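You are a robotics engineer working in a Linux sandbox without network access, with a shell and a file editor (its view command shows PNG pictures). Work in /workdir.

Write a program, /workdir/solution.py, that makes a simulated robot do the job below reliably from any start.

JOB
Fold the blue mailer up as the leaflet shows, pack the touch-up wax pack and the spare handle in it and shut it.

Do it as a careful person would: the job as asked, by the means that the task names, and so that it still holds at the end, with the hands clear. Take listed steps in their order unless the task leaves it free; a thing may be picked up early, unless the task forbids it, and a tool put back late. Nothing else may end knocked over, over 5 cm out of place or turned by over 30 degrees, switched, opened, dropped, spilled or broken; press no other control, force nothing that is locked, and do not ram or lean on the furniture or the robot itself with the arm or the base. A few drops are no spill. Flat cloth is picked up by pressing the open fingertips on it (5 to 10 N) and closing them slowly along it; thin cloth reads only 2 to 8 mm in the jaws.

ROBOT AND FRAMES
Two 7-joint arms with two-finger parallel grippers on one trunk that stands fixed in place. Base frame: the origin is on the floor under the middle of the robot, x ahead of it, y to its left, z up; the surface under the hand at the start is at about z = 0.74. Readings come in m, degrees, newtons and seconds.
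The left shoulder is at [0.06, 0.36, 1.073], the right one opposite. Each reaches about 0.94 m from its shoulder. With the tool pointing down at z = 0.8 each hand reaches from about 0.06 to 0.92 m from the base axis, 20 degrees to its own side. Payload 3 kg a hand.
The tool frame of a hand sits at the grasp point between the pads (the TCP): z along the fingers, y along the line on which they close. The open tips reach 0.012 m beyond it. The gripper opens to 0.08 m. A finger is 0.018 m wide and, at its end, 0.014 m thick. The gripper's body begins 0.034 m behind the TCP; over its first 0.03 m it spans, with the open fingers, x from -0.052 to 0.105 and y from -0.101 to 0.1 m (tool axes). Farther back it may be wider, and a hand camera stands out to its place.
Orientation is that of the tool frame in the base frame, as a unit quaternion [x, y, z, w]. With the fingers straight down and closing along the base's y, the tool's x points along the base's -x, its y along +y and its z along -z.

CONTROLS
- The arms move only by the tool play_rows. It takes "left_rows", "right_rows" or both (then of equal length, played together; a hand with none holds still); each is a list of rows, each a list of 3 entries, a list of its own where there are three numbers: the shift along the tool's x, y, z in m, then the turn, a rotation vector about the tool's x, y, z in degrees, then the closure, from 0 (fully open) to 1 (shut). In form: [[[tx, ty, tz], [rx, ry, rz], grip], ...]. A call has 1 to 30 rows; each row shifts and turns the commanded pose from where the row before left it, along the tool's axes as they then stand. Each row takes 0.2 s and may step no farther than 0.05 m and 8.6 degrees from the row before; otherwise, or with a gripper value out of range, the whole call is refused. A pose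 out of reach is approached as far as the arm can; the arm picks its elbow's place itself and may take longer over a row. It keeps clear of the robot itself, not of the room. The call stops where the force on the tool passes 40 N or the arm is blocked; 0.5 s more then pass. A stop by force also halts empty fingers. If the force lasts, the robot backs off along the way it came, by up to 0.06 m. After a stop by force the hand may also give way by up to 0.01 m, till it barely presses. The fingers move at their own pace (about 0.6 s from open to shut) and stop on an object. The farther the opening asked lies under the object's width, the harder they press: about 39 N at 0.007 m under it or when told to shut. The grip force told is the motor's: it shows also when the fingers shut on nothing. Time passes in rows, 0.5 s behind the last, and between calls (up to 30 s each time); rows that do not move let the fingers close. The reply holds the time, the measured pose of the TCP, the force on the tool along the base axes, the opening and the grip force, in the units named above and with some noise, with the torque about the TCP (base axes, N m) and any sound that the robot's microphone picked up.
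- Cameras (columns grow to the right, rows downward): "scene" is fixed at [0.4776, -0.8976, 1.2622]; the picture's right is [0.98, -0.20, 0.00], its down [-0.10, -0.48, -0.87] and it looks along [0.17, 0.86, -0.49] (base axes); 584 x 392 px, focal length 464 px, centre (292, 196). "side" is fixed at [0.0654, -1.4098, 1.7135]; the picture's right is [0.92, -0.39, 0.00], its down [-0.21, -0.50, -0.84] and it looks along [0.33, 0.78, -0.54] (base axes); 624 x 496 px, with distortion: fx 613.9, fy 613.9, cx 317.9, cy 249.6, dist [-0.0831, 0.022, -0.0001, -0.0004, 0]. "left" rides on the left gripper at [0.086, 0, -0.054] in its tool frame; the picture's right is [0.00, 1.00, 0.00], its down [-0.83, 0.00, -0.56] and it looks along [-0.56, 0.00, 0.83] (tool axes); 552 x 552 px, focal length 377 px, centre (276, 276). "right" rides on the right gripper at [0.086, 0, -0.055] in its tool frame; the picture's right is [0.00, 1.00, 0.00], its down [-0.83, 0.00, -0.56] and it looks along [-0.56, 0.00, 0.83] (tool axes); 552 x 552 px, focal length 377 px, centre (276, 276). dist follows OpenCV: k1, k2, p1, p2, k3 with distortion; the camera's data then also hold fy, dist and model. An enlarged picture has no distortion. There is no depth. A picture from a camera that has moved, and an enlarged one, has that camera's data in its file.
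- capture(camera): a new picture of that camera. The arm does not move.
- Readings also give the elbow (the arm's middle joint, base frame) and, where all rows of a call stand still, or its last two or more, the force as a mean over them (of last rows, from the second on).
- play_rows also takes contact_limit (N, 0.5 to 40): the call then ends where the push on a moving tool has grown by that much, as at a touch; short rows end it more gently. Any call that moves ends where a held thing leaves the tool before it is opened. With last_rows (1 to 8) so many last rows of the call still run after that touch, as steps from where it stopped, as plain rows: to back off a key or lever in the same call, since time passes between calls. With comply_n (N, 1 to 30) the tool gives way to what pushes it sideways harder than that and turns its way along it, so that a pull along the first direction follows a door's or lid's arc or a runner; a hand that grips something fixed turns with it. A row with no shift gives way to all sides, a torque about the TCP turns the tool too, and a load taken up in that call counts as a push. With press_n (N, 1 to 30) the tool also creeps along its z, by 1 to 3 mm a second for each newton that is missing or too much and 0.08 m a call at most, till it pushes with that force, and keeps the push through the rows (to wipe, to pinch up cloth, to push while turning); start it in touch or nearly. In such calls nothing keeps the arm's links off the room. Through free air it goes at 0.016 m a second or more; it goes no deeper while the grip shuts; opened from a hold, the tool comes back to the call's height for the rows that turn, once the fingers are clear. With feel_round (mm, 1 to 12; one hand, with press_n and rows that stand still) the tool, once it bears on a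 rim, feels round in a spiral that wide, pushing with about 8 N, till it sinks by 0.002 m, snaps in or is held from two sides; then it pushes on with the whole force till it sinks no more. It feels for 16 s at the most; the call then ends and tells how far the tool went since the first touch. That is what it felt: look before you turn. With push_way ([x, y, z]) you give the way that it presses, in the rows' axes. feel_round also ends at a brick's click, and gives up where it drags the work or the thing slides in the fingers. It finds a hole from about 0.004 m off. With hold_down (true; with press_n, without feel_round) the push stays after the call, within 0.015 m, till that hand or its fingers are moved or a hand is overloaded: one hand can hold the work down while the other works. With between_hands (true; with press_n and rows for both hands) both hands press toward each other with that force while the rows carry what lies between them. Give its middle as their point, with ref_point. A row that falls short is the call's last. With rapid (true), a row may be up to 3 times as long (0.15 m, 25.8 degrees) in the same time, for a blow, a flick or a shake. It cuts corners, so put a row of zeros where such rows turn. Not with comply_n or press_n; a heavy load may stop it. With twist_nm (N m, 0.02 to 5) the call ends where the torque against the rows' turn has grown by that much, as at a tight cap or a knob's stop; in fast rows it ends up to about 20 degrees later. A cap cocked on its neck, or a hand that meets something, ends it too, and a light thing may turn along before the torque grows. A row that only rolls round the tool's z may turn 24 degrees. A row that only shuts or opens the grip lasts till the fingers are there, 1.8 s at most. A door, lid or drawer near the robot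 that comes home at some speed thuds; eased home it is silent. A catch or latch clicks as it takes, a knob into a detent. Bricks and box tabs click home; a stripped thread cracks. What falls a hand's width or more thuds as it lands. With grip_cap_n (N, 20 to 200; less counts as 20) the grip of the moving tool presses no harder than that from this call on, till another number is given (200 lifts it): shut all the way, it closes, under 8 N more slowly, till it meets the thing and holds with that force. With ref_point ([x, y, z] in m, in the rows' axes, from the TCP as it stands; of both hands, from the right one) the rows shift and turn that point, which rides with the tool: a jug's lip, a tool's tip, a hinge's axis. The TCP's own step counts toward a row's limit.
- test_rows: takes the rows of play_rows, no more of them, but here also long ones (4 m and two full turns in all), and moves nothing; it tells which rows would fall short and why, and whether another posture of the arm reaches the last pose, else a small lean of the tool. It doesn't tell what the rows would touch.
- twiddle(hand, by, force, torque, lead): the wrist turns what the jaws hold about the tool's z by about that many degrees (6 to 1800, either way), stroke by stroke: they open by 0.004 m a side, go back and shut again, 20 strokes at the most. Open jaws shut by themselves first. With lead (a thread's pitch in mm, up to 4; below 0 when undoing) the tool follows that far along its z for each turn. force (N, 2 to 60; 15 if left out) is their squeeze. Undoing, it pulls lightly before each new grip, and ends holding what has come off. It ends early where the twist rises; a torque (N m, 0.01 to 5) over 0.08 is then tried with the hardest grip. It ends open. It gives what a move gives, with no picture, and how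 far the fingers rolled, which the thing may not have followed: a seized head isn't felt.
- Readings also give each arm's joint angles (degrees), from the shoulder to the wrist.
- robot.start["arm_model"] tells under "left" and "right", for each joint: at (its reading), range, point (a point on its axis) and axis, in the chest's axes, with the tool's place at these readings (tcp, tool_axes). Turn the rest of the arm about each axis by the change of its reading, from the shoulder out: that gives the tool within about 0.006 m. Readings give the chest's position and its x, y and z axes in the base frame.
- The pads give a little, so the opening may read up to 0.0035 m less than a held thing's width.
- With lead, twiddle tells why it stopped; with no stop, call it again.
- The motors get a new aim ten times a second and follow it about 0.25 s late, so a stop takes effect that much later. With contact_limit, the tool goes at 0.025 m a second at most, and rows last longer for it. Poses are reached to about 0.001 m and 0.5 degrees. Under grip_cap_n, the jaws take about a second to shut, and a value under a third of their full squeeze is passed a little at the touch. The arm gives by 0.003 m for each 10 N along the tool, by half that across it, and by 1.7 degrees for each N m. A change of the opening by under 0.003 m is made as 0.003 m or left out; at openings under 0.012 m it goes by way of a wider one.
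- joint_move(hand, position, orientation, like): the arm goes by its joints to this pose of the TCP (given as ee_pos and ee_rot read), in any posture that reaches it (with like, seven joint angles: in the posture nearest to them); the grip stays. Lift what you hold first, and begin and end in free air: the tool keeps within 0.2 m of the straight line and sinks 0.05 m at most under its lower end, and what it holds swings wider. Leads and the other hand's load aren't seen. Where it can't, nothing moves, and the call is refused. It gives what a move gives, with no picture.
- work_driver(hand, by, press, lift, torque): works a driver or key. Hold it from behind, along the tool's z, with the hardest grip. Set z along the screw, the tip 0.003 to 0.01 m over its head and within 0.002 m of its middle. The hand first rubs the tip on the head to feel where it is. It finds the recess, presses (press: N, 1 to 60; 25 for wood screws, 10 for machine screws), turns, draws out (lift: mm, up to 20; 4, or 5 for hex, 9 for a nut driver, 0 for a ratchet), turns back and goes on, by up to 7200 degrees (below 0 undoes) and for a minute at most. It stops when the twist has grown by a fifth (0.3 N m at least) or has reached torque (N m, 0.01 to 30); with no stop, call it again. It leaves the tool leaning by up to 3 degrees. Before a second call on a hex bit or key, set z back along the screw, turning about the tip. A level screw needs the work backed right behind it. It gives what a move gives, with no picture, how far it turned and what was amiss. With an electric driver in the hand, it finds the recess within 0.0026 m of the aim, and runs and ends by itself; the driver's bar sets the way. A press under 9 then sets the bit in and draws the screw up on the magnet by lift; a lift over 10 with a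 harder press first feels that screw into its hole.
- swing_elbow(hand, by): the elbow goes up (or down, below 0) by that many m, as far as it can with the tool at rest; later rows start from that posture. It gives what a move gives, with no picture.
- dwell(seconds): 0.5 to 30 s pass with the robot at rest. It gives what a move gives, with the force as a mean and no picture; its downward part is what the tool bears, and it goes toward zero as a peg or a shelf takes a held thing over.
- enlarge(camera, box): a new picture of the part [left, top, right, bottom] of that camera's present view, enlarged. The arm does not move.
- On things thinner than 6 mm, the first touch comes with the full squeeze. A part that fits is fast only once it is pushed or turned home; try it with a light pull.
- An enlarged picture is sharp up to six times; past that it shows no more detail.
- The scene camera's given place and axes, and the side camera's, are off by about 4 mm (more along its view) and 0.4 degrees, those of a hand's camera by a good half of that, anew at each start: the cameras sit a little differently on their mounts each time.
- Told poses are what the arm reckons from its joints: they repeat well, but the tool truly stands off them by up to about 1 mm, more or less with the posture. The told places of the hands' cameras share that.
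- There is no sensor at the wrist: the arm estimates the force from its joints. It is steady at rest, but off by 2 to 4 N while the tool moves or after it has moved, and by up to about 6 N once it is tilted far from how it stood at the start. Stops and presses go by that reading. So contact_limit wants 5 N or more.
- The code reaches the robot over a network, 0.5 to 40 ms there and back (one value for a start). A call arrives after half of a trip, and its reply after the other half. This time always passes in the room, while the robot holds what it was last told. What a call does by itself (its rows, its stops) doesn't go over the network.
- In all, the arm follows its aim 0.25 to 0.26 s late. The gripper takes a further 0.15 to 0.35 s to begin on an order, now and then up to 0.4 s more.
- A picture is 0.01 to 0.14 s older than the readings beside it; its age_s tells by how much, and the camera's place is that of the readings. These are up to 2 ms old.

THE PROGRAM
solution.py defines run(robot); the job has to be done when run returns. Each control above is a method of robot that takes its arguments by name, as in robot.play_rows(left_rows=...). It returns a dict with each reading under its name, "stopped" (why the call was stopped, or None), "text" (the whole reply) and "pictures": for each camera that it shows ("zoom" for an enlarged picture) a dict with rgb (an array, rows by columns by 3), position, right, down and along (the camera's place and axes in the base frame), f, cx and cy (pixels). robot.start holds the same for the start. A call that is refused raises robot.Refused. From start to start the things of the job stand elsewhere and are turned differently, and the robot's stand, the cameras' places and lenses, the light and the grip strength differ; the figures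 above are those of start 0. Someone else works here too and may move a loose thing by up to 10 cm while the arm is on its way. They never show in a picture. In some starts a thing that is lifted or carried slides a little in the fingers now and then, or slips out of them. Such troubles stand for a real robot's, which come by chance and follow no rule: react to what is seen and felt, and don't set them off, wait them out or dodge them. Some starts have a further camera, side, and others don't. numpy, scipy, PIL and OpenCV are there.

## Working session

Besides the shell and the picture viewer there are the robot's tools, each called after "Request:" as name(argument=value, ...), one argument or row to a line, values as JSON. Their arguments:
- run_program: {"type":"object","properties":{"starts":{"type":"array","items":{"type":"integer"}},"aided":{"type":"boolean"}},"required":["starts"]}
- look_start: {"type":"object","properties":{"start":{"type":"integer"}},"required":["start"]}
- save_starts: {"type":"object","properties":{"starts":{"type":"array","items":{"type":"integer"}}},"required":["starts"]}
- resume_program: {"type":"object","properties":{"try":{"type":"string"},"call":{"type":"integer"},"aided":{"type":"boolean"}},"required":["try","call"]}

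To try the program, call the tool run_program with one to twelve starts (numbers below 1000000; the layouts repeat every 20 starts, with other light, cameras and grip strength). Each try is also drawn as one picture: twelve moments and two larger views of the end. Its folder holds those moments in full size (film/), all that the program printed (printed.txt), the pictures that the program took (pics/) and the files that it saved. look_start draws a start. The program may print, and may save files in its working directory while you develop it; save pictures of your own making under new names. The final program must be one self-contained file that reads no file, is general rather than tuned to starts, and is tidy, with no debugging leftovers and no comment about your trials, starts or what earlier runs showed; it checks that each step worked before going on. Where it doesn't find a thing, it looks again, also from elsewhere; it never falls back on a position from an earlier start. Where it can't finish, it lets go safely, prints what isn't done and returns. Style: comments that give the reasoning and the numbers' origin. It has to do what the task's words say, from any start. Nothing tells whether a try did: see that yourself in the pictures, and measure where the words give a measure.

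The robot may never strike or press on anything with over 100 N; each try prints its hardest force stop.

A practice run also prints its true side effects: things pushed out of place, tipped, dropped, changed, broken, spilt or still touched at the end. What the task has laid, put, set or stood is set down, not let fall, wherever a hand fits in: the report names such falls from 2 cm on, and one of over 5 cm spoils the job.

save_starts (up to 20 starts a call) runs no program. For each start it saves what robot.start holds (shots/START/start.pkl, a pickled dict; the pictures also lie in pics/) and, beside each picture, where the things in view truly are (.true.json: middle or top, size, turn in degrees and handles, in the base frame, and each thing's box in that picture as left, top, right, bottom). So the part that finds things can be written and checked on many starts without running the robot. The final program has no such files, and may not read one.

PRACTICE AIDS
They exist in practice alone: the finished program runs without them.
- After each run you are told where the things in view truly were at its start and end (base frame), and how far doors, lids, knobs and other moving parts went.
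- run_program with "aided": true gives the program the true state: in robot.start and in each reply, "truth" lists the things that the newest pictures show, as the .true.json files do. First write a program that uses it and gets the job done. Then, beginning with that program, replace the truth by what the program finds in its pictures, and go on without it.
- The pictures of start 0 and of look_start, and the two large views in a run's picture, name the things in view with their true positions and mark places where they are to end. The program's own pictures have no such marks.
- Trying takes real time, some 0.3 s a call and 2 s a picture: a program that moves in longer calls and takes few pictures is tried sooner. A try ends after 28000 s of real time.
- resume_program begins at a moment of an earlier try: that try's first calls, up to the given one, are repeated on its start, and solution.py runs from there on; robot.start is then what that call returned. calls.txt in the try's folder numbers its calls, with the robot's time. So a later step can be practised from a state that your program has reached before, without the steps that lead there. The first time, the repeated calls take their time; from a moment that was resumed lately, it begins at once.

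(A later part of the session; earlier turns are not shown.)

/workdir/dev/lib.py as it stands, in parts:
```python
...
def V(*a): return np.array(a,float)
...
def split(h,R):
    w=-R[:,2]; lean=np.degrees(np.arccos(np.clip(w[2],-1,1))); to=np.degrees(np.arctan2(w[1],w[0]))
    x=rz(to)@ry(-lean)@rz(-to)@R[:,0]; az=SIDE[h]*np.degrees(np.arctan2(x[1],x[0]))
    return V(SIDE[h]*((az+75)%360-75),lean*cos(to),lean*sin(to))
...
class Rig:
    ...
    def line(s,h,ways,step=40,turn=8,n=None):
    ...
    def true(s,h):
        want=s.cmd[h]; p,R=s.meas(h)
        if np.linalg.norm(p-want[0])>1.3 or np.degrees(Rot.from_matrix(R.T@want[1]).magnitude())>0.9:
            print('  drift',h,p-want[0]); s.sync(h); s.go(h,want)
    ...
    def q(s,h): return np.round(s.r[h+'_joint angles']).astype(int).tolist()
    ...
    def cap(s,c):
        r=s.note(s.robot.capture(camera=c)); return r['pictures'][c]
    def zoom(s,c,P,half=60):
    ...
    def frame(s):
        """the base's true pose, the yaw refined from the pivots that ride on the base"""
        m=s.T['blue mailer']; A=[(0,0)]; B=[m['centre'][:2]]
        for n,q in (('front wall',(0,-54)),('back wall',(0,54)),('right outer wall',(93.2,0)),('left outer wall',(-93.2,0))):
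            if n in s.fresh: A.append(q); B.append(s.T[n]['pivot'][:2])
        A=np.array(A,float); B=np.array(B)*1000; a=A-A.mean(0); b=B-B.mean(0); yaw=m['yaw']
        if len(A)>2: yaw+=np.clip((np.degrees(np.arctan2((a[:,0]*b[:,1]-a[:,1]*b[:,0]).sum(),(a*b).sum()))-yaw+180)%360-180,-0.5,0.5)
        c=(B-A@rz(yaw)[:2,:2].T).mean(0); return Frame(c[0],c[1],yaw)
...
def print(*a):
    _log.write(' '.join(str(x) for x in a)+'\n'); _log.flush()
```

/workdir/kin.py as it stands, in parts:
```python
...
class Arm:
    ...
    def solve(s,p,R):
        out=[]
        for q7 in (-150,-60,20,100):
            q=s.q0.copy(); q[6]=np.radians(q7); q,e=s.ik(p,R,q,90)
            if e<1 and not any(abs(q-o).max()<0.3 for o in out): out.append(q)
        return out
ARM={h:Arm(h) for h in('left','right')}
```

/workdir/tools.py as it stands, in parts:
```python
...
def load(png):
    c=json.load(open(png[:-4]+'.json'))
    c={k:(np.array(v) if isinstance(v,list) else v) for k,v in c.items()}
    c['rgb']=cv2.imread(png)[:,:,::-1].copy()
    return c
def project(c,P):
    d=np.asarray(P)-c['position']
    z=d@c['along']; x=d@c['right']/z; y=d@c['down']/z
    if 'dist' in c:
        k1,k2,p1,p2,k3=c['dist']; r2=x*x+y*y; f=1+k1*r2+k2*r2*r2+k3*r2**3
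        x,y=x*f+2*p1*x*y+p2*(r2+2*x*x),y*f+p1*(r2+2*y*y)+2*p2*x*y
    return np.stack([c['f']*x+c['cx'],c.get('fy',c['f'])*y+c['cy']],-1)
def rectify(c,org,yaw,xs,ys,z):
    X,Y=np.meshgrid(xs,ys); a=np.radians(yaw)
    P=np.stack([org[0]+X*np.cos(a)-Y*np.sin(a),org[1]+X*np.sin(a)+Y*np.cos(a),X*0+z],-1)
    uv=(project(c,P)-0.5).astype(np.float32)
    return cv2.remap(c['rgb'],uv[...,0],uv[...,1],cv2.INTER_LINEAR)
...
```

View /workdir/view/a.png

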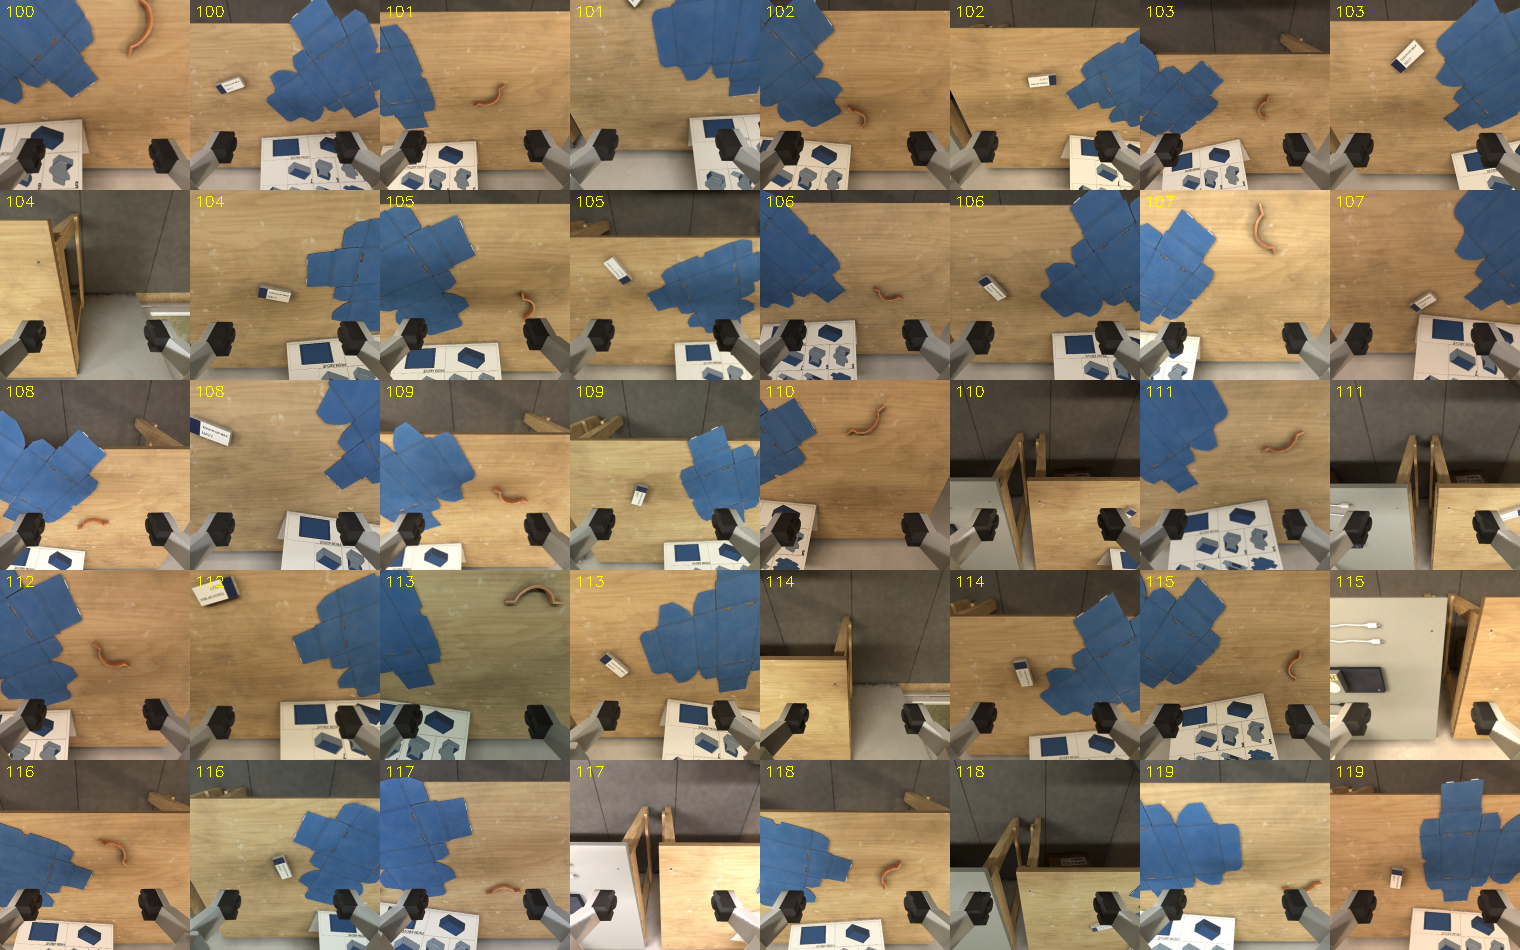

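```bash
cd /workdir && cat > /tmp/col.py <<'EOF'
import sys; sys.path.insert(0,'/workdir')
from tools import *
def things(i):
    T={}
    for f in glob.glob('shots/%d/pics/*.true.json'%i):
        t=json.load(open(f))
        for x in (t if isinstance(t,list) else t['things']): T[x['name']]=x
    return T
R=[];tiles=[]
for i in list(range(20))+list(range(100,120)):
    T=things(i)
    for h in('left','right'):
        c=load('shots/%d/pics/000_%s.png'%(i,h)); im=cv2.GaussianBlur(c['rgb'].astype(np.float32),(0,0),1)
        idx=(im[...,2]-im[...,0])/(im[...,2]+im[...,0]+12)
        hist=np.histogram(idx,np.arange(-.1,.5,.05))[0]; R.append(hist)
        for n in ('spare handle','touch-up wax pack'):
            if n not in T: continue
            u,v=project(c,T[n]['centre'])
            if 50<u<500 and 50<v<400:
                r=int(0.085*c['f']/np.linalg.norm(T[n]['centre']-c['position'])); r=min(r,int(u),int(v),int(552-u))
                L=np.log(im[int(v)-r:int(v)+r,int(u)-r:int(u)+r]+8); L=L-np.median(L.reshape(-1,3),0)
                a=(L[...,0]-L[...,1]) if n[0]=='s' else (L[...,2]-L[...,0])
                t=np.hstack([c['rgb'][int(v)-r:int(v)+r,int(u)-r:int(u)+r,::-1],cv2.applyColorMap(np.clip(a/0.5*255,0,255).astype(np.uint8),cv2.COLORMAP_JET)])
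                tiles.append(cv2.resize(t,(230,115)))
R=np.array(R); print(np.arange(-.1,.5,.05).round(2)); print(R.max(0)); print(np.median(R,0))
tiles=tiles[:48]
cv2.imwrite('view/a.png',np.vstack([np.hstack(tiles[i:i+6]) for i in range(0,len(tiles)//6*6,6)]))
EOF
python3 /tmp/col.py
```

```text
[-0.1  -0.05  0.    0.05  0.1   0.15  0.2   0.25  0.3   0.35  0.4   0.45]
[133070  97234  20953   4890   2892   3940  48554  63429  64228  55356
  17840]
[28563.5  5818.5  1438.5   862.    827.5  1042.5  1440.5  7885.  15567.
    51.      0. ]
```

View /workdir/view/a.png

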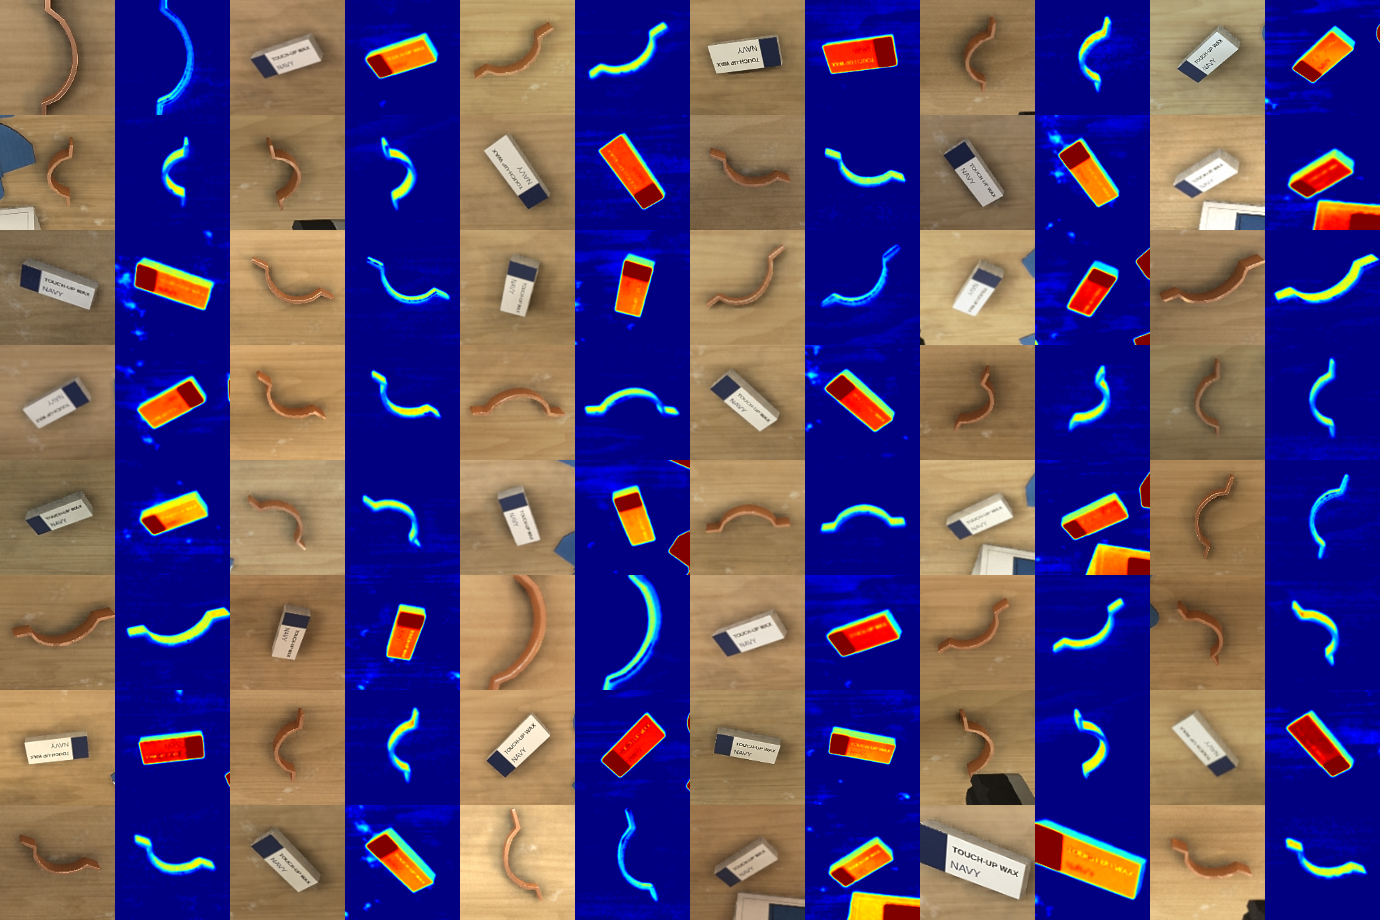

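```bash
mkdir -p /workdir/src && cd /workdir && cat > src/1_base.py <<'EOF'
"""Fold the blue mailer up, pack the wax pack and the spare handle in it and shut it.

Lengths are in mm, angles in degrees and forces in N; metres appear only in the calls to the robot.

Three facts about the card shape the whole plan:
- A flat panel can't be picked off the table, so a finger gets under it where it overhangs the table's near edge,
  or where the other hand has lifted the box.
- A crease springs back to about 0.6 of the angle it was taken to, so every fold is overbent and held a moment.
- The box weighs far less than it takes to bend a crease, so one hand always holds it while the other folds.
Before each step the hand cameras measure the box against a model of its panels; after it they check the result.
"""
from collections import namedtuple

import cv2
import numpy as np
from scipy.optimize import minimize
from scipy.spatial.transform import Rotation

# ---------------------------------------------------------------------------------------------------- geometry

TABLE = 740.0                                   # height of the work surface
SIDE = {'left': 1, 'right': -1}                 # sign of y on each arm's side of the robot
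OTHER = {'left': 'right', 'right': 'left'}
TIP = (0, 0, 12)                                # middle of the fingertips in the tool frame; a tip is 18 x 14

Pose = namedtuple('Pose', 'p R g')              # TCP, tool axes, jaw opening (None keeps it)


class Trouble(Exception):
    """A step did not go as planned."""


def vec(*a):
    return np.array(a, float)


def sin(a):
    return np.sin(np.radians(a))


def cos(a):
    return np.cos(np.radians(a))


def bearing(d):
    return np.degrees(np.arctan2(d[1], d[0]))


def wrap(a):
    return (a + 180) % 360 - 180


def rx(a):
    return np.array([[1, 0, 0], [0, cos(a), -sin(a)], [0, sin(a), cos(a)]])


def ry(a):
    return np.array([[cos(a), 0, sin(a)], [0, 1, 0], [-sin(a), 0, cos(a)]])


def rz(a):
    return np.array([[cos(a), -sin(a), 0], [sin(a), cos(a), 0], [0, 0, 1]])


def steps(first, last, size):
    """Evenly spaced values from first to last, at most size apart."""
    return np.linspace(first, last, int(np.ceil(abs(last - first) / size)) + 1)


def hand(az, lean=0, to=0):
    """Tool axes with the fingers down and the camera on the side az, the wrist then leaning toward the bearing to."""
    return rz(to) @ ry(lean) @ rz(az + 180 - to) @ np.diag([-1.0, 1, -1])


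def attitude(h, R):
    """Tool axes as (az, lean toward x, lean toward y). The last joint's stops lie where the camera points across the
    robot, so az is unwrapped there: a straight line between two attitudes then never runs into them."""
    lean, to = np.degrees(np.arccos(np.clip(-R[2, 2], -1, 1))), bearing(-R[:, 2])
    az = SIDE[h] * bearing(rz(to) @ ry(-lean) @ rz(-to) @ R[:, 0])
    return vec(SIDE[h] * ((az + 75) % 360 - 75), lean * cos(to), lean * sin(to))


def shoulder(h):
    return vec(60, 360 * SIDE[h])


def reach(h, p):
    """Level distance from the shoulder. An upright hand at table height gets to about 790."""
    return np.hypot(*(p[:2] - shoulder(h)))


class Frame:
    """A place and a turn on the table."""

    def __init__(self, x, y, yaw):
        self.c, self.yaw, self.R = vec(x, y, TABLE), wrap(yaw), rz(yaw)

    def out(self, points):
        return self.c + np.asarray(points, float) @ self.R.T

    def pose(self, at, R, g=None, point=TIP):
        """The pose that puts a point of the tool at `at` with the axes R, both given in this frame."""
        R = self.R @ R
        return Pose(self.out(at) - R @ vec(*point), R, g)

    def toward(self, goal, part):
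        return Frame(*(self.c + (goal.c - self.c) * part)[:2], self.yaw + wrap(goal.yaw - self.yaw) * part)

    def gap(self, other):
        """How far apart two frames are, a turn counted by what it does 100 mm out."""
        return np.linalg.norm(other.c - self.c) + 100 * abs(np.radians(wrap(other.yaw - self.yaw)))


EOF
cat > src/3_model.py <<'EOF'
# ---------------------------------------------------------------------------------------------------- the mailer
# The mailer's frame lies under the middle of its base, y toward the lid and x along the front wall. The outlines are
# those of the flat blank, measured in top views. The card is 3 thick and creases about its mid-plane.

Panel = namedtuple('Panel', 'parent crease axis outline')


def mirrored(half):
    return half + [(-x, y) for x, y in half[::-1]]


def arc(x, y, radius, first, last):
    return [(x + radius * cos(a), y + radius * sin(a)) for a in steps(first, last, 23)]


def die_cut():
    """The panels by name, parents first; those that come in pairs are named (name, sign of x)."""
    panels = {
        'base': Panel(None, None, None, mirrored([(93.2, -54), (93.2, 54)])),
        'front': Panel('base', (0, -54), (-1, 0), mirrored(arc(0, -114.5, 10.5, 90, 0) + [(90, -114.5), (90, -54)])),
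        'back': Panel('base', (0, 54), (1, 0), mirrored([(90, 54), (90, 115)])),
        'lid': Panel('back', (0, 115), (1, 0), mirrored([(82, 115), (82, 219.5)])),
        'tuck': Panel('lid', (0, 219.5), (1, 0), mirrored([(77.3, 219.5)] + arc(55.3, 251.8, 22, 0, 90))),
    }
    wing_curve = [(82 + e, 117.5 + 0.016 * e * e) for e in (0, 13, 26, 39, 51.6)]
    for s in (1, -1):
        for name, parent, outline in (
                ('front ear', 'front', [(90, -112), (115, -111), (139.4, -97), (139.4, -61), (135, -57), (90, -57)]),
                ('back ear', 'back', [(90, 57), (135, 57), (139.4, 61), (139.4, 97), (115, 111), (90, 112)]),
                ('wing', 'lid', wing_curve + [(133.6, 194), (82, 212)]),
                ('outer', 'base', [(93.2, -55.3), (154.4, -55.3), (154.4, 55.3), (93.2, 55.3)]),
                ('top', ('outer', s), [(154.4, -50.5), (161.1, -50.5), (161.1, 50.5), (154.4, 50.5)]),
                ('inner', ('top', s), [(161.1, -50.5), (219.3, -48), (219.3, 48), (161.1, 50.5)])):
            panels[name, s] = Panel(parent, (s * outline[0][0], 0), (0, -s), [(s * x, y) for x, y in outline[::s]])
    return panels


PANELS = die_cut()
NAMES = list(PANELS)


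def folded(angles):
    """For each panel the (R, t) that takes a point of the flat blank's mid-plane to its place in the mailer's frame."""
    places = {'base': (np.eye(3), vec(0, 0, 1.5))}
    for name in NAMES[1:]:
        parent, crease, axis, _ = PANELS[name]
        R, t = places[parent]
        turn = (rx if axis[0] else ry)(sum(axis) * angles.get(name, 0))
        places[name] = R @ turn, t + R @ (vec(*crease, 0) - turn @ vec(*crease, 0))
    return places


class Blank:
    """Tables over the flat blank: which panel lies where, and points along every panel's outline."""

    def __init__(self):
        self.labels = np.full((1200, 1200), -1, np.int16)           # two cells to the mm, the origin in the middle
        rows = []
        for i, name in enumerate(NAMES):
            corners = np.array(PANELS[name].outline)
            cv2.fillPoly(self.labels, [np.round((corners * 2 + 600) * 16).astype(np.int32)], i, shift=4)
            for a, b in zip(corners, np.roll(corners, -1, 0)):      # the outlines run anticlockwise
                length = np.hypot(*(b - a))
                n = int(round(length / 5))
                rows += [(i, *(a + (b - a) * (k + 0.5) / n), 0, (b - a)[1] / length, (a - b)[0] / length, 0)
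                         for k in range(n)]
        rows = np.array(rows)
        self.panel, self.point, self.outward = rows[:, 0].astype(int), rows[:, 1:4], rows[:, 4:]
        self.cut = self.label(self.point + self.outward) < 0        # a cut edge, not a crease

    def label(self, points):
        cells = np.clip(np.round(points[:, :2] * 2 + 600), 0, 1199).astype(int)
        return self.labels[cells[:, 1], cells[:, 0]]

    def covered(self, places, eye, points, in_front):
        """Which of the rays from eye through the points meet a panel (in_front: 3 mm or more before the point)."""
        hit = np.zeros(len(points), bool)
        limit = 1 - 3 / np.linalg.norm(points - eye, axis=1) if in_front else np.inf
        for i, name in enumerate(NAMES):
            R, t = places[name]
            start, rays = (eye - t) @ R, (points - eye) @ R
            part = -start[2] / np.where(rays[:, 2] == 0, 1e-9, rays[:, 2])
            hit |= (part > 0) & (part < limit) & (self.label(start + part[:, None] * rays) == i)
        return hit


BLANK = Blank()


class Mailer:
    """Where the mailer is and how far each crease is folded."""

    def __init__(self, frame, angles):
        self.frame, self.angles = frame, dict(angles)

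    def bent(self, angles):
        return Mailer(self.frame, {**self.angles, **angles})

    def points(self, which, flat):
        """Points given on the flat blank, with the numbers of their panels, in the base frame."""
        places = folded(self.angles)
        R, t = (np.array([places[name][k] for name in NAMES])[which] for k in (0, 1))
        return self.frame.out(np.einsum('nij,nj->ni', R, flat) + t)


EOF
cat > src/4_vision.py <<'EOF'
# ---------------------------------------------------------------------------------------------------- pictures

def block(x, y, z):
    return np.array([(a, b, c) for a in x for b in y for c in z], float)


def arm_blocks(reading, h):
    """Convex lumps (base frame) that cover an arm from the fingertips to the elbow, a few mm larger than it."""
    p, R = 1000 * vec(*reading[h + '_ee_pos']), Rotation.from_quat(reading[h + '_ee_rot']).as_matrix()
    g = 500 * reading[h + '_width']
    finger = np.vstack([block((-12, 12), (g - 2, g + 17), (15,)), block((-12, 12), (g - 2, g + 29), (-18, -36))])
    lumps = [finger, finger * (1, -1, 1), block((-32, 32), (-106, 106), (-31, -108)),
             block((-56, -28), (-21, 21), (-40, -86)), block((-65, 65), (-92, 65), (-105, -290)),
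             np.vstack([block((72, 112), (-17, 17), (-44, -86)), block((25,), (-9, 9), (-82, -102))])]
    ends = vec(0, 0, -240) @ R.T + p, 1000 * vec(*reading[h + '_elbow'])
    return [lump @ R.T + p for lump in lumps] + [np.vstack([block(*[(-75, 75)] * 3) + end for end in ends])]


class View:
    """A picture of a hand's camera. error is how far the camera sits off its told place: mm and mrad in its own axes."""

    def __init__(self, h, reading, error):
        picture = reading['pictures'][h]
        self.hand, self.f = h, picture['f']
        self.centre = vec(picture['cx'], picture['cy']) - 0.5       # in array indices
        self.told = 1000 * vec(*picture['position']), np.array([picture[k] for k in ('right', 'down', 'along')])
        self.set_error(error)
        self.rgb = cv2.GaussianBlur(picture['rgb'].astype(np.float32), (0, 0), 0.8)
        red, blue = self.rgb[..., 0], self.rgb[..., 2]
        self.contrast = blue - red
        # Under any of the casts the card reads 0.2 or more, and wood, floor and robot 0.05 or less.
        self.blue = (self.contrast > 0.125 * (blue + red + 12)).astype(np.float32)
        self.open = np.zeros(red.shape, np.uint8)                   # 1 where the robot doesn't hide the scene
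        self.open[4:-4, 4:-4] = 1
        for lump in arm_blocks(reading, h)[:2] + arm_blocks(reading, OTHER[h]):
            lump = (lump - self.eye) @ self.axes.T
            if lump[:, 2].max() > 20:
                pixels = self.f * lump[:, :2] / np.maximum(lump[:, 2:], 20) + self.centre
                cv2.fillConvexPoly(self.open, cv2.convexHull(pixels.astype(np.int32)), 0)

    def set_error(self, error):
        eye, axes = self.told
        self.eye, self.axes = eye + error[:3] @ axes, Rotation.from_rotvec(error[3:] / 1000).as_matrix() @ axes

    def project(self, points):
        d = (points - self.eye) @ self.axes.T
        return self.f * d[..., :2] / np.maximum(d[..., 2:], 1) + self.centre

    def ray(self, pixels):
        d = (pixels - self.centre) / self.f
        return d @ self.axes[:2] + self.axes[2]

    def on_level(self, pixels, z):
        d = self.ray(pixels)
        return self.eye + d * (z - self.eye[2]) / np.minimum(d[..., 2:], -1e-3)

    def shows(self, pixels):
        return sample(self.open, pixels, cv2.INTER_NEAREST) > 0


def sample(image, pixels, how=cv2.INTER_LINEAR):
    """The image's values at a list or a table of pixels; 0 outside it."""
    if pixels.size == 0:
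        return np.zeros(pixels.shape[:-1] + image.shape[2:], image.dtype)
    table = pixels.reshape(len(pixels), -1, 2).astype(np.float32)
    return cv2.remap(image, table, None, how).reshape(pixels.shape[:-1] + image.shape[2:])


# ---------------------------------------------------------------------------------------------------- fitting the mailer

Edges = namedtuple('Edges', 'panel flat pixel normal outline')


def visible_edges(mailer, view):
    """The outline points at which this view should show blue ending: against the background (outline is true),
    or against the brown cut edge of the card itself. normal is the picture's direction away from the blue."""
    places = folded(mailer.angles)
    eye = (view.eye - mailer.frame.c) @ mailer.frame.R
    seen_from = np.array([(eye - places[name][1]) @ places[name][0] for name in NAMES])[BLANK.panel]
    face = np.sign(seen_from[:, 2:]) * vec(0, 0, 1.5)
    flat, along = BLANK.point + face, np.cross(vec(0, 0, 1), BLANK.outward)
    here, ahead, inside, behind = np.split(mailer.points(
        np.tile(BLANK.panel, 4), np.vstack([flat, flat + along, flat - 2 * BLANK.outward, flat - 2 * face])), 4)
    pixel = view.project(here)
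    normal = (view.project(ahead) - pixel) @ np.array([[0, 1], [-1, 0]])
    normal /= np.linalg.norm(normal, axis=1, keepdims=True) + 1e-9
    normal *= np.sign(((pixel - view.project(inside)) * normal).sum(1, keepdims=True))
    brown = BLANK.cut & (((view.project(behind) - pixel) * normal).sum(1) > 2)
    hidden = BLANK.covered(places, eye, (inside - mailer.frame.c) @ mailer.frame.R, True)
    outline = ~BLANK.covered(places, eye, eye + view.ray(pixel + 4 * normal) @ mailer.frame.R, False)
    use = ~hidden & (outline | brown) & view.shows(pixel)
    return Edges(BLANK.panel[use], flat[use], pixel[use], normal[use], outline[use])


def edge_offsets(view, edges, span):
    """How many pixels along its normal each point lies from the nearest end of blue; nan if none is within span."""
    ticks = np.arange(-span - 3, span + 4)
    pixels = edges.pixel[:, None] + ticks[:, None] * edges.normal[:, None]
    blue, contrast = sample(view.blue, pixels) > 0.5, sample(view.contrast, pixels)
    ends = blue[:, 2:-3] & ~blue[:, 3:-2] & view.shows(pixels)[:, 5:]
    k = np.where(ends, abs(ticks[2:-3] + 0.5), np.inf).argmin(1)
    # To a fraction of a pixel: blur mixes the two colours linearly, so the blue shares across the edge add up to its place.
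    across = np.take_along_axis(contrast, k[:, None] + np.arange(6), 1)
    low = across[:, 3:].min(1, keepdims=True)
    share = np.clip((across[:, 1:5] - low) / np.maximum(across[:, :1] - low, 1), 0, 1)
    return np.where(ends.any(1), ticks[k] + 0.5 + np.minimum.accumulate(share, 1).sum(1), np.nan)


def matches(mailer, views, tolerance=2.0):
    """For all visible edge points: their panel, whether they are outline, and how well (0 to 1) the pictures bear them out."""
    parts = []
    for view in views:
        edges = visible_edges(mailer, view)
        offsets = np.nan_to_num(edge_offsets(view, edges, int(2.5 * tolerance)), nan=99)
        parts.append((edges.panel, edges.outline, np.exp(-0.5 * (offsets / tolerance) ** 2)))
    return [np.concatenate(column) for column in zip(*parts)]


def agreement(mailer, views):
    """The share of the model's outline that the pictures show."""
    _, outline, match = matches(mailer, views)
    return match[outline].sum() / max(outline.sum(), 40)


def refine(mailer, views, spread, errors=None, spans=(20, 12, 8, 5, 4, 3, 3)):
    """Robust Gauss-Newton on the edge points for the frame and for the creases in spread (name: how far it may be off).
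    With errors (hand: camera error) the cameras are calibrated along; the mounts are good to 2.3 mm and 4 mrad."""
    creases, hands = list(spread), list(errors or ())
    first = np.concatenate([mailer.frame.c[:2], [mailer.frame.yaw], [mailer.angles.get(n, 0) for n in creases]]
                           + [np.zeros(6) for _ in hands])
    sigma = np.concatenate([[40, 40, 15], [spread[n] for n in creases]] + [[2.3] * 3 + [4] * 3 for _ in hands])
    x, cameras = first.copy(), 3 + len(creases)

    def apply(x):
        for view in views if hands else ():
            view.set_error(x[cameras + 6 * hands.index(view.hand):][:6])
        return Mailer(Frame(*x[:3]), {**mailer.angles, **dict(zip(creases, x[3:]))})

    for span in spans:
        edges = [visible_edges(apply(x), view) for view in views]
        offsets = np.concatenate([edge_offsets(view, e, span) for view, e in zip(views, edges)])

        def moved(x):
            model = apply(x)
            return np.concatenate([((view.project(model.points(e.panel, e.flat)) - e.pixel) * e.normal).sum(1)
                                   for view, e in zip(views, edges)])

        J = np.array([moved(x + 0.1 * unit) / 0.1 for unit in np.eye(len(x))]).T
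        # Neighbouring points err together, so each counts as if it were good to 2 pixels only.
        weight = np.nan_to_num(0.25 / (1 + (3 * offsets / span) ** 2) ** 2)
        x += np.linalg.solve(J.T @ (weight[:, None] * J) + np.diag(sigma ** -2.0),
                             J.T @ (weight * np.nan_to_num(offsets)) + (first - x) / sigma ** 2)
    for i, h in enumerate(hands):
        errors[h] = x[cameras + 6 * i:][:6]
    return apply(x)


def best_angle(mailer, views, name, angles):
    """Try one crease at each of the angles: an edge point that is borne out counts for it, one that is not against it."""
    scores = [(matches(mailer.bent({name: a}), views, 2.5)[2] - 0.35).sum() for a in angles]
    return mailer.bent({name: angles[int(np.argmax(scores))]})


def best_place(mailer, views, shifts, turns):
    """Coarse search over shifts in x and y and over turns: blue must lie just inside the outline and not just outside."""
    grid = np.array([(x, y, 0) for x in shifts for y in shifts])
    scores = np.zeros((len(turns), len(grid)))
    margin = max(4, 0.7 * (shifts[1] - shifts[0]))
    for view in views:
        image = cv2.GaussianBlur((2 * view.blue - 1) * view.open, (0, 0), 2)
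        for i, turn in enumerate(turns):
            model = Mailer(Frame(*mailer.frame.c[:2], mailer.frame.yaw + turn), mailer.angles)
            edges = Edges(*(column[::2] for column in visible_edges(model, view)))
            edges = Edges(*(column[edges.outline] for column in edges))
            points = model.points(edges.panel, edges.flat)
            out = edges.normal @ view.axes[:2] * margin
            for sign in (1, -1):
                scores[i] += sign * sample(image, view.project(grid[:, None] + points - sign * out)).sum(1)
    i, k = np.unravel_index(scores.argmax(), scores.shape)
    return Mailer(Frame(*(mailer.frame.c + grid[k])[:2], mailer.frame.yaw + turns[i]), mailer.angles)


EOF
cat > off.py <<'EOF'
"""offline access to the src modules (development only)"""
import glob,json,pickle,time,os,sys
for f in sorted(glob.glob('/workdir/src/[1-8]_*.py')): exec(compile(open(f).read(),f,'exec'))
np.set_printoptions(precision=1,suppress=True,linewidth=200)
def things(i):
    T={}
    for f in glob.glob('/workdir/shots/%d/pics/*.true.json'%i):
        t=json.load(open(f))
        for x in (t if isinstance(t,list) else t['things']): T[x['name']]=x
    return T
def draw(view,mailer=None,k=1):
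    im=np.clip(view.rgb[:,:,::-1],0,255).astype(np.uint8).copy(); im[view.open==0]//=2
    if k!=1: im=cv2.resize(im,None,fx=k,fy=k,interpolation=cv2.INTER_CUBIC)
    if mailer:
        e=visible_edges(mailer,view); o=edge_offsets(view,e,4)
        for p,d,ol in zip(e.pixel,o,e.outline):
            cv2.circle(im,tuple(np.round(((p+.5)*k-.5)*8).astype(int).tolist()),9,((0,255,0) if ol else (255,255,0)) if abs(d)<1.5 else (0,0,255),-1,cv2.LINE_AA,3)
    return im
def tile(ims,cols,w=None,out='/workdir/view/a.png'):
    if w: ims=[cv2.resize(i,(w,w*i.shape[0]//i.shape[1]),interpolation=cv2.INTER_AREA) for i in ims]
    ims=list(ims)
    while len(ims)%cols: ims.append(ims[0]*0)
    cv2.imwrite(out,np.vstack([np.hstack(ims[i:i+cols]) for i in range(0,len(ims),cols)]))
EOF
cat > /tmp/t1.py <<'EOF'
import sys; sys.path.insert(0,'/workdir')
from off import *
for i in list(range(100,120)):
    s=pickle.load(open('shots/%d/start.pkl'%i,'rb')); m=things(i)['blue mailer']; T=Frame(m['centre'][0]*1000,m['centre'][1]*1000,m['yaw'])
    vs=[View(h,s,np.zeros(6)) for h in SIDE]; t=time.time()
    M=best_place(Mailer(Frame(T.c[0]+40,T.c[1]-50,0),{}),vs,steps(-120,120,15),steps(0,354,6)); t1=time.time()-t
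    M=refine(M,vs,{}); a=agreement(M,vs); E=dict.fromkeys(SIDE); M2=refine(M,vs,{},E,(6,4,3,3))
    print(i,(M.frame.c-T.c)[:2],'%.1f'%wrap(M.frame.yaw-T.yaw),'%.2f'%a,(M2.frame.c-T.c)[:2],'%.2f'%agreement(M2,vs),'t %.1f %.1f'%(t1,time.time()-t))
    if i==103: tile([draw(v,M2,1.4) for v in vs],2)
EOF
python3 /tmp/t1.py
```

```text
100 [1.5 0.1] 0.4 0.84 [1.1 1.1] 0.96 t 0.9 1.1
101 [-3.1  0.7] 0.4 0.85 [-1.4  1.1] 0.95 t 0.7 0.9
102 [-3.3  0.2] 0.1 0.85 [-2.   0.5] 0.95 t 0.8 0.9
103 [-2.7  0.3] 0.3 0.69 [-3.1 -1.1] 0.95 t 0.8 1.0
104 [-5.1 -0.6] -0.2 0.96 [-5.6 -1. ] 0.97 t 0.6 0.8
105 [-4.1  0.8] -0.7 0.73 [-1.1  0.5] 0.96 t 0.9 1.0
106 [-2.9 -0.1] 0.1 0.90 [-2.2 -0.9] 0.97 t 0.8 1.0
107 [-0.3 -2.1] -0.8 0.73 [-0.1 -2. ] 0.93 t 0.7 0.9
108 [-3.  -0.9] -0.0 0.92 [-3.7 -0.9] 0.95 t 0.7 0.9
109 [-1.4 -2.6] -0.4 0.83 [-0.8 -1.7] 0.96 t 0.8 0.9
110 [-1.9 -4.3] -0.1 0.95 [-3.3 -3. ] 0.97 t 0.6 0.7
111 [0.5 1.7] -0.4 0.91 [2.7 0. ] 0.95 t 0.6 0.8
112 [-1.6  0.8] -0.6 0.86 [0.  0.2] 0.96 t 0.7 0.9
113 [ 0.6 -0.2] 0.0 0.67 [1.5 2. ] 0.90 t 0.8 0.9
114 [ 1.6 -0.7] 0.0 0.89 [ 4.  -0.7] 0.97 t 0.6 0.8
115 [-2.8 -2. ] 0.2 0.87 [-3.8 -1.1] 0.97 t 0.6 0.8
116 [-1.1 -2.8] -0.3 0.75 [ 1.8 -0.9] 0.97 t 0.7 0.9
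117 [-0.4  2.6] -0.1 0.91 [1.1 1.8] 0.96 t 0.6 0.7
118 [-2.1 -0. ] 0.1 0.95 [-2.5 -0.5] 0.96 t 0.6 0.7
119 [-5.9  0.4] 0.5 0.77 [-2.5  0.7] 0.96 t 0.8 1.0
```

View /workdir/view/a.png

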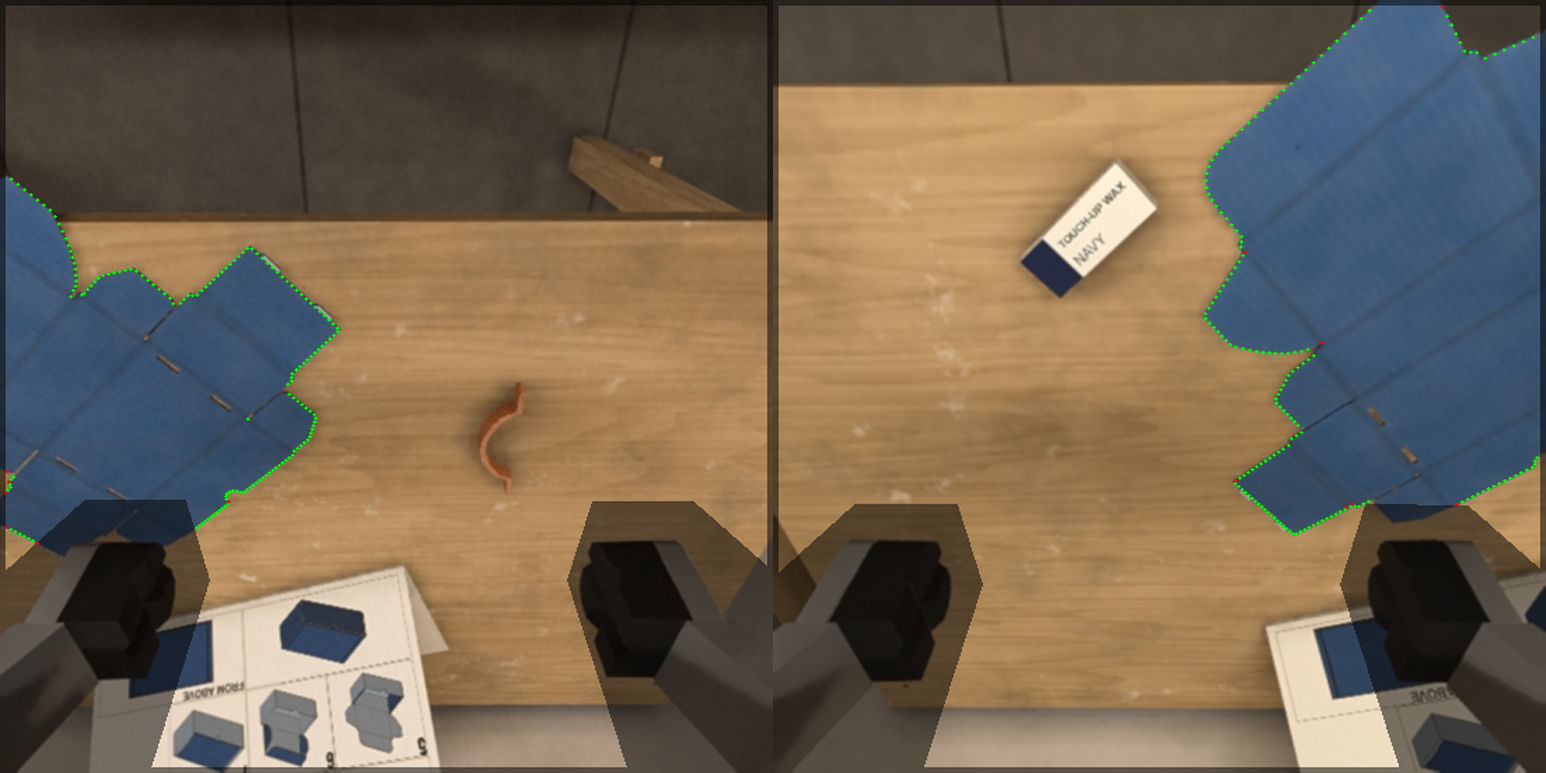

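```bash
cd /workdir && python3 -c "
from scan import *
for lean in (0,10,20,30):
  for z in (10,200):
    best=0
    for r in range(740,960,5):
        R=hand(150,lean,180); p=V(60+r,360,740+z)-R@V(0,0,12)
        s=ARM['left'].solve(p/1000,R)
        if s: best=r; q=np.degrees(s[0])
        else: break
    print(lean,z,best,q.round())
print(np.degrees(ARM['left'].lim).round().T)
"; grep -h -B1 -A3 'left the tool' runs/03[67]*/printed.txt | head; python3 - <<'EOF'
import sys; sys.path.insert(0,'/workdir')
from tools import *
# handle shape from a near top view
c=load('shots/113/pics/000_left.png'); t=json.load(open('shots/113/pics/000_left.true.json')); t=[x for x in (t if isinstance(t,list) else t['things']) if 'spare' in x['name'] and 'goal' not in x['name']][0]
im=rectify(c,t['centre'],t['yaw'],np.arange(-.08,.08,.0002),np.arange(.035,-.035,-.0002),0.758)[:,:,::-1].copy()
for x in range(-60,61,20): cv2.line(im,(400+x*5,0),(400+x*5,350),(255,255,0))
for y in range(-20,21,10): cv2.line(im,(0,175-y*5),(800,175-y*5),(255,255,0))
cv2.imwrite('view/a.png',im); print(t,c['position'])
EOF
```

```text
0 10 800 [  0.  84.  -0.  27.   0.  70. -30.]
0 200 800 [  1.  63.  -3.  36.   3.  81. -31.]
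10 10 830 [  1.  79.  -3.  38.   4.  53. -31.]
10 200 840 [  1.  67.  -4.  33.   3.  70. -31.]
20 10 860 [  1.  83.  -3.  35.   4.  42. -31.]
20 200 875 [  1.  69.  -4.  32.   4.  59. -31.]
30 10 880 [  1.  84.  -3.  37.   5.  29. -32.]
30 200 905 [  1.  73.  -2.  29.   2.  48. -31.]
[[-164.  -99. -164.    6. -164.  -33. -209.]
 [ 164.   99.  164.  174.  164.  179.  119.]]
{'name': 'spare handle', 'centre': [0.554, 0.245, 0.749], 'size': [0.125, 0.033, 0.018], 'yaw': -91.0, 'tilt': 0, 'foot_top_z': [0.74, 0.758], 'handles': [[0.539, 0.246, 0.749]], 'box': [359, 43, 534, 99]} [0.521  0.1184 1.0658]
```

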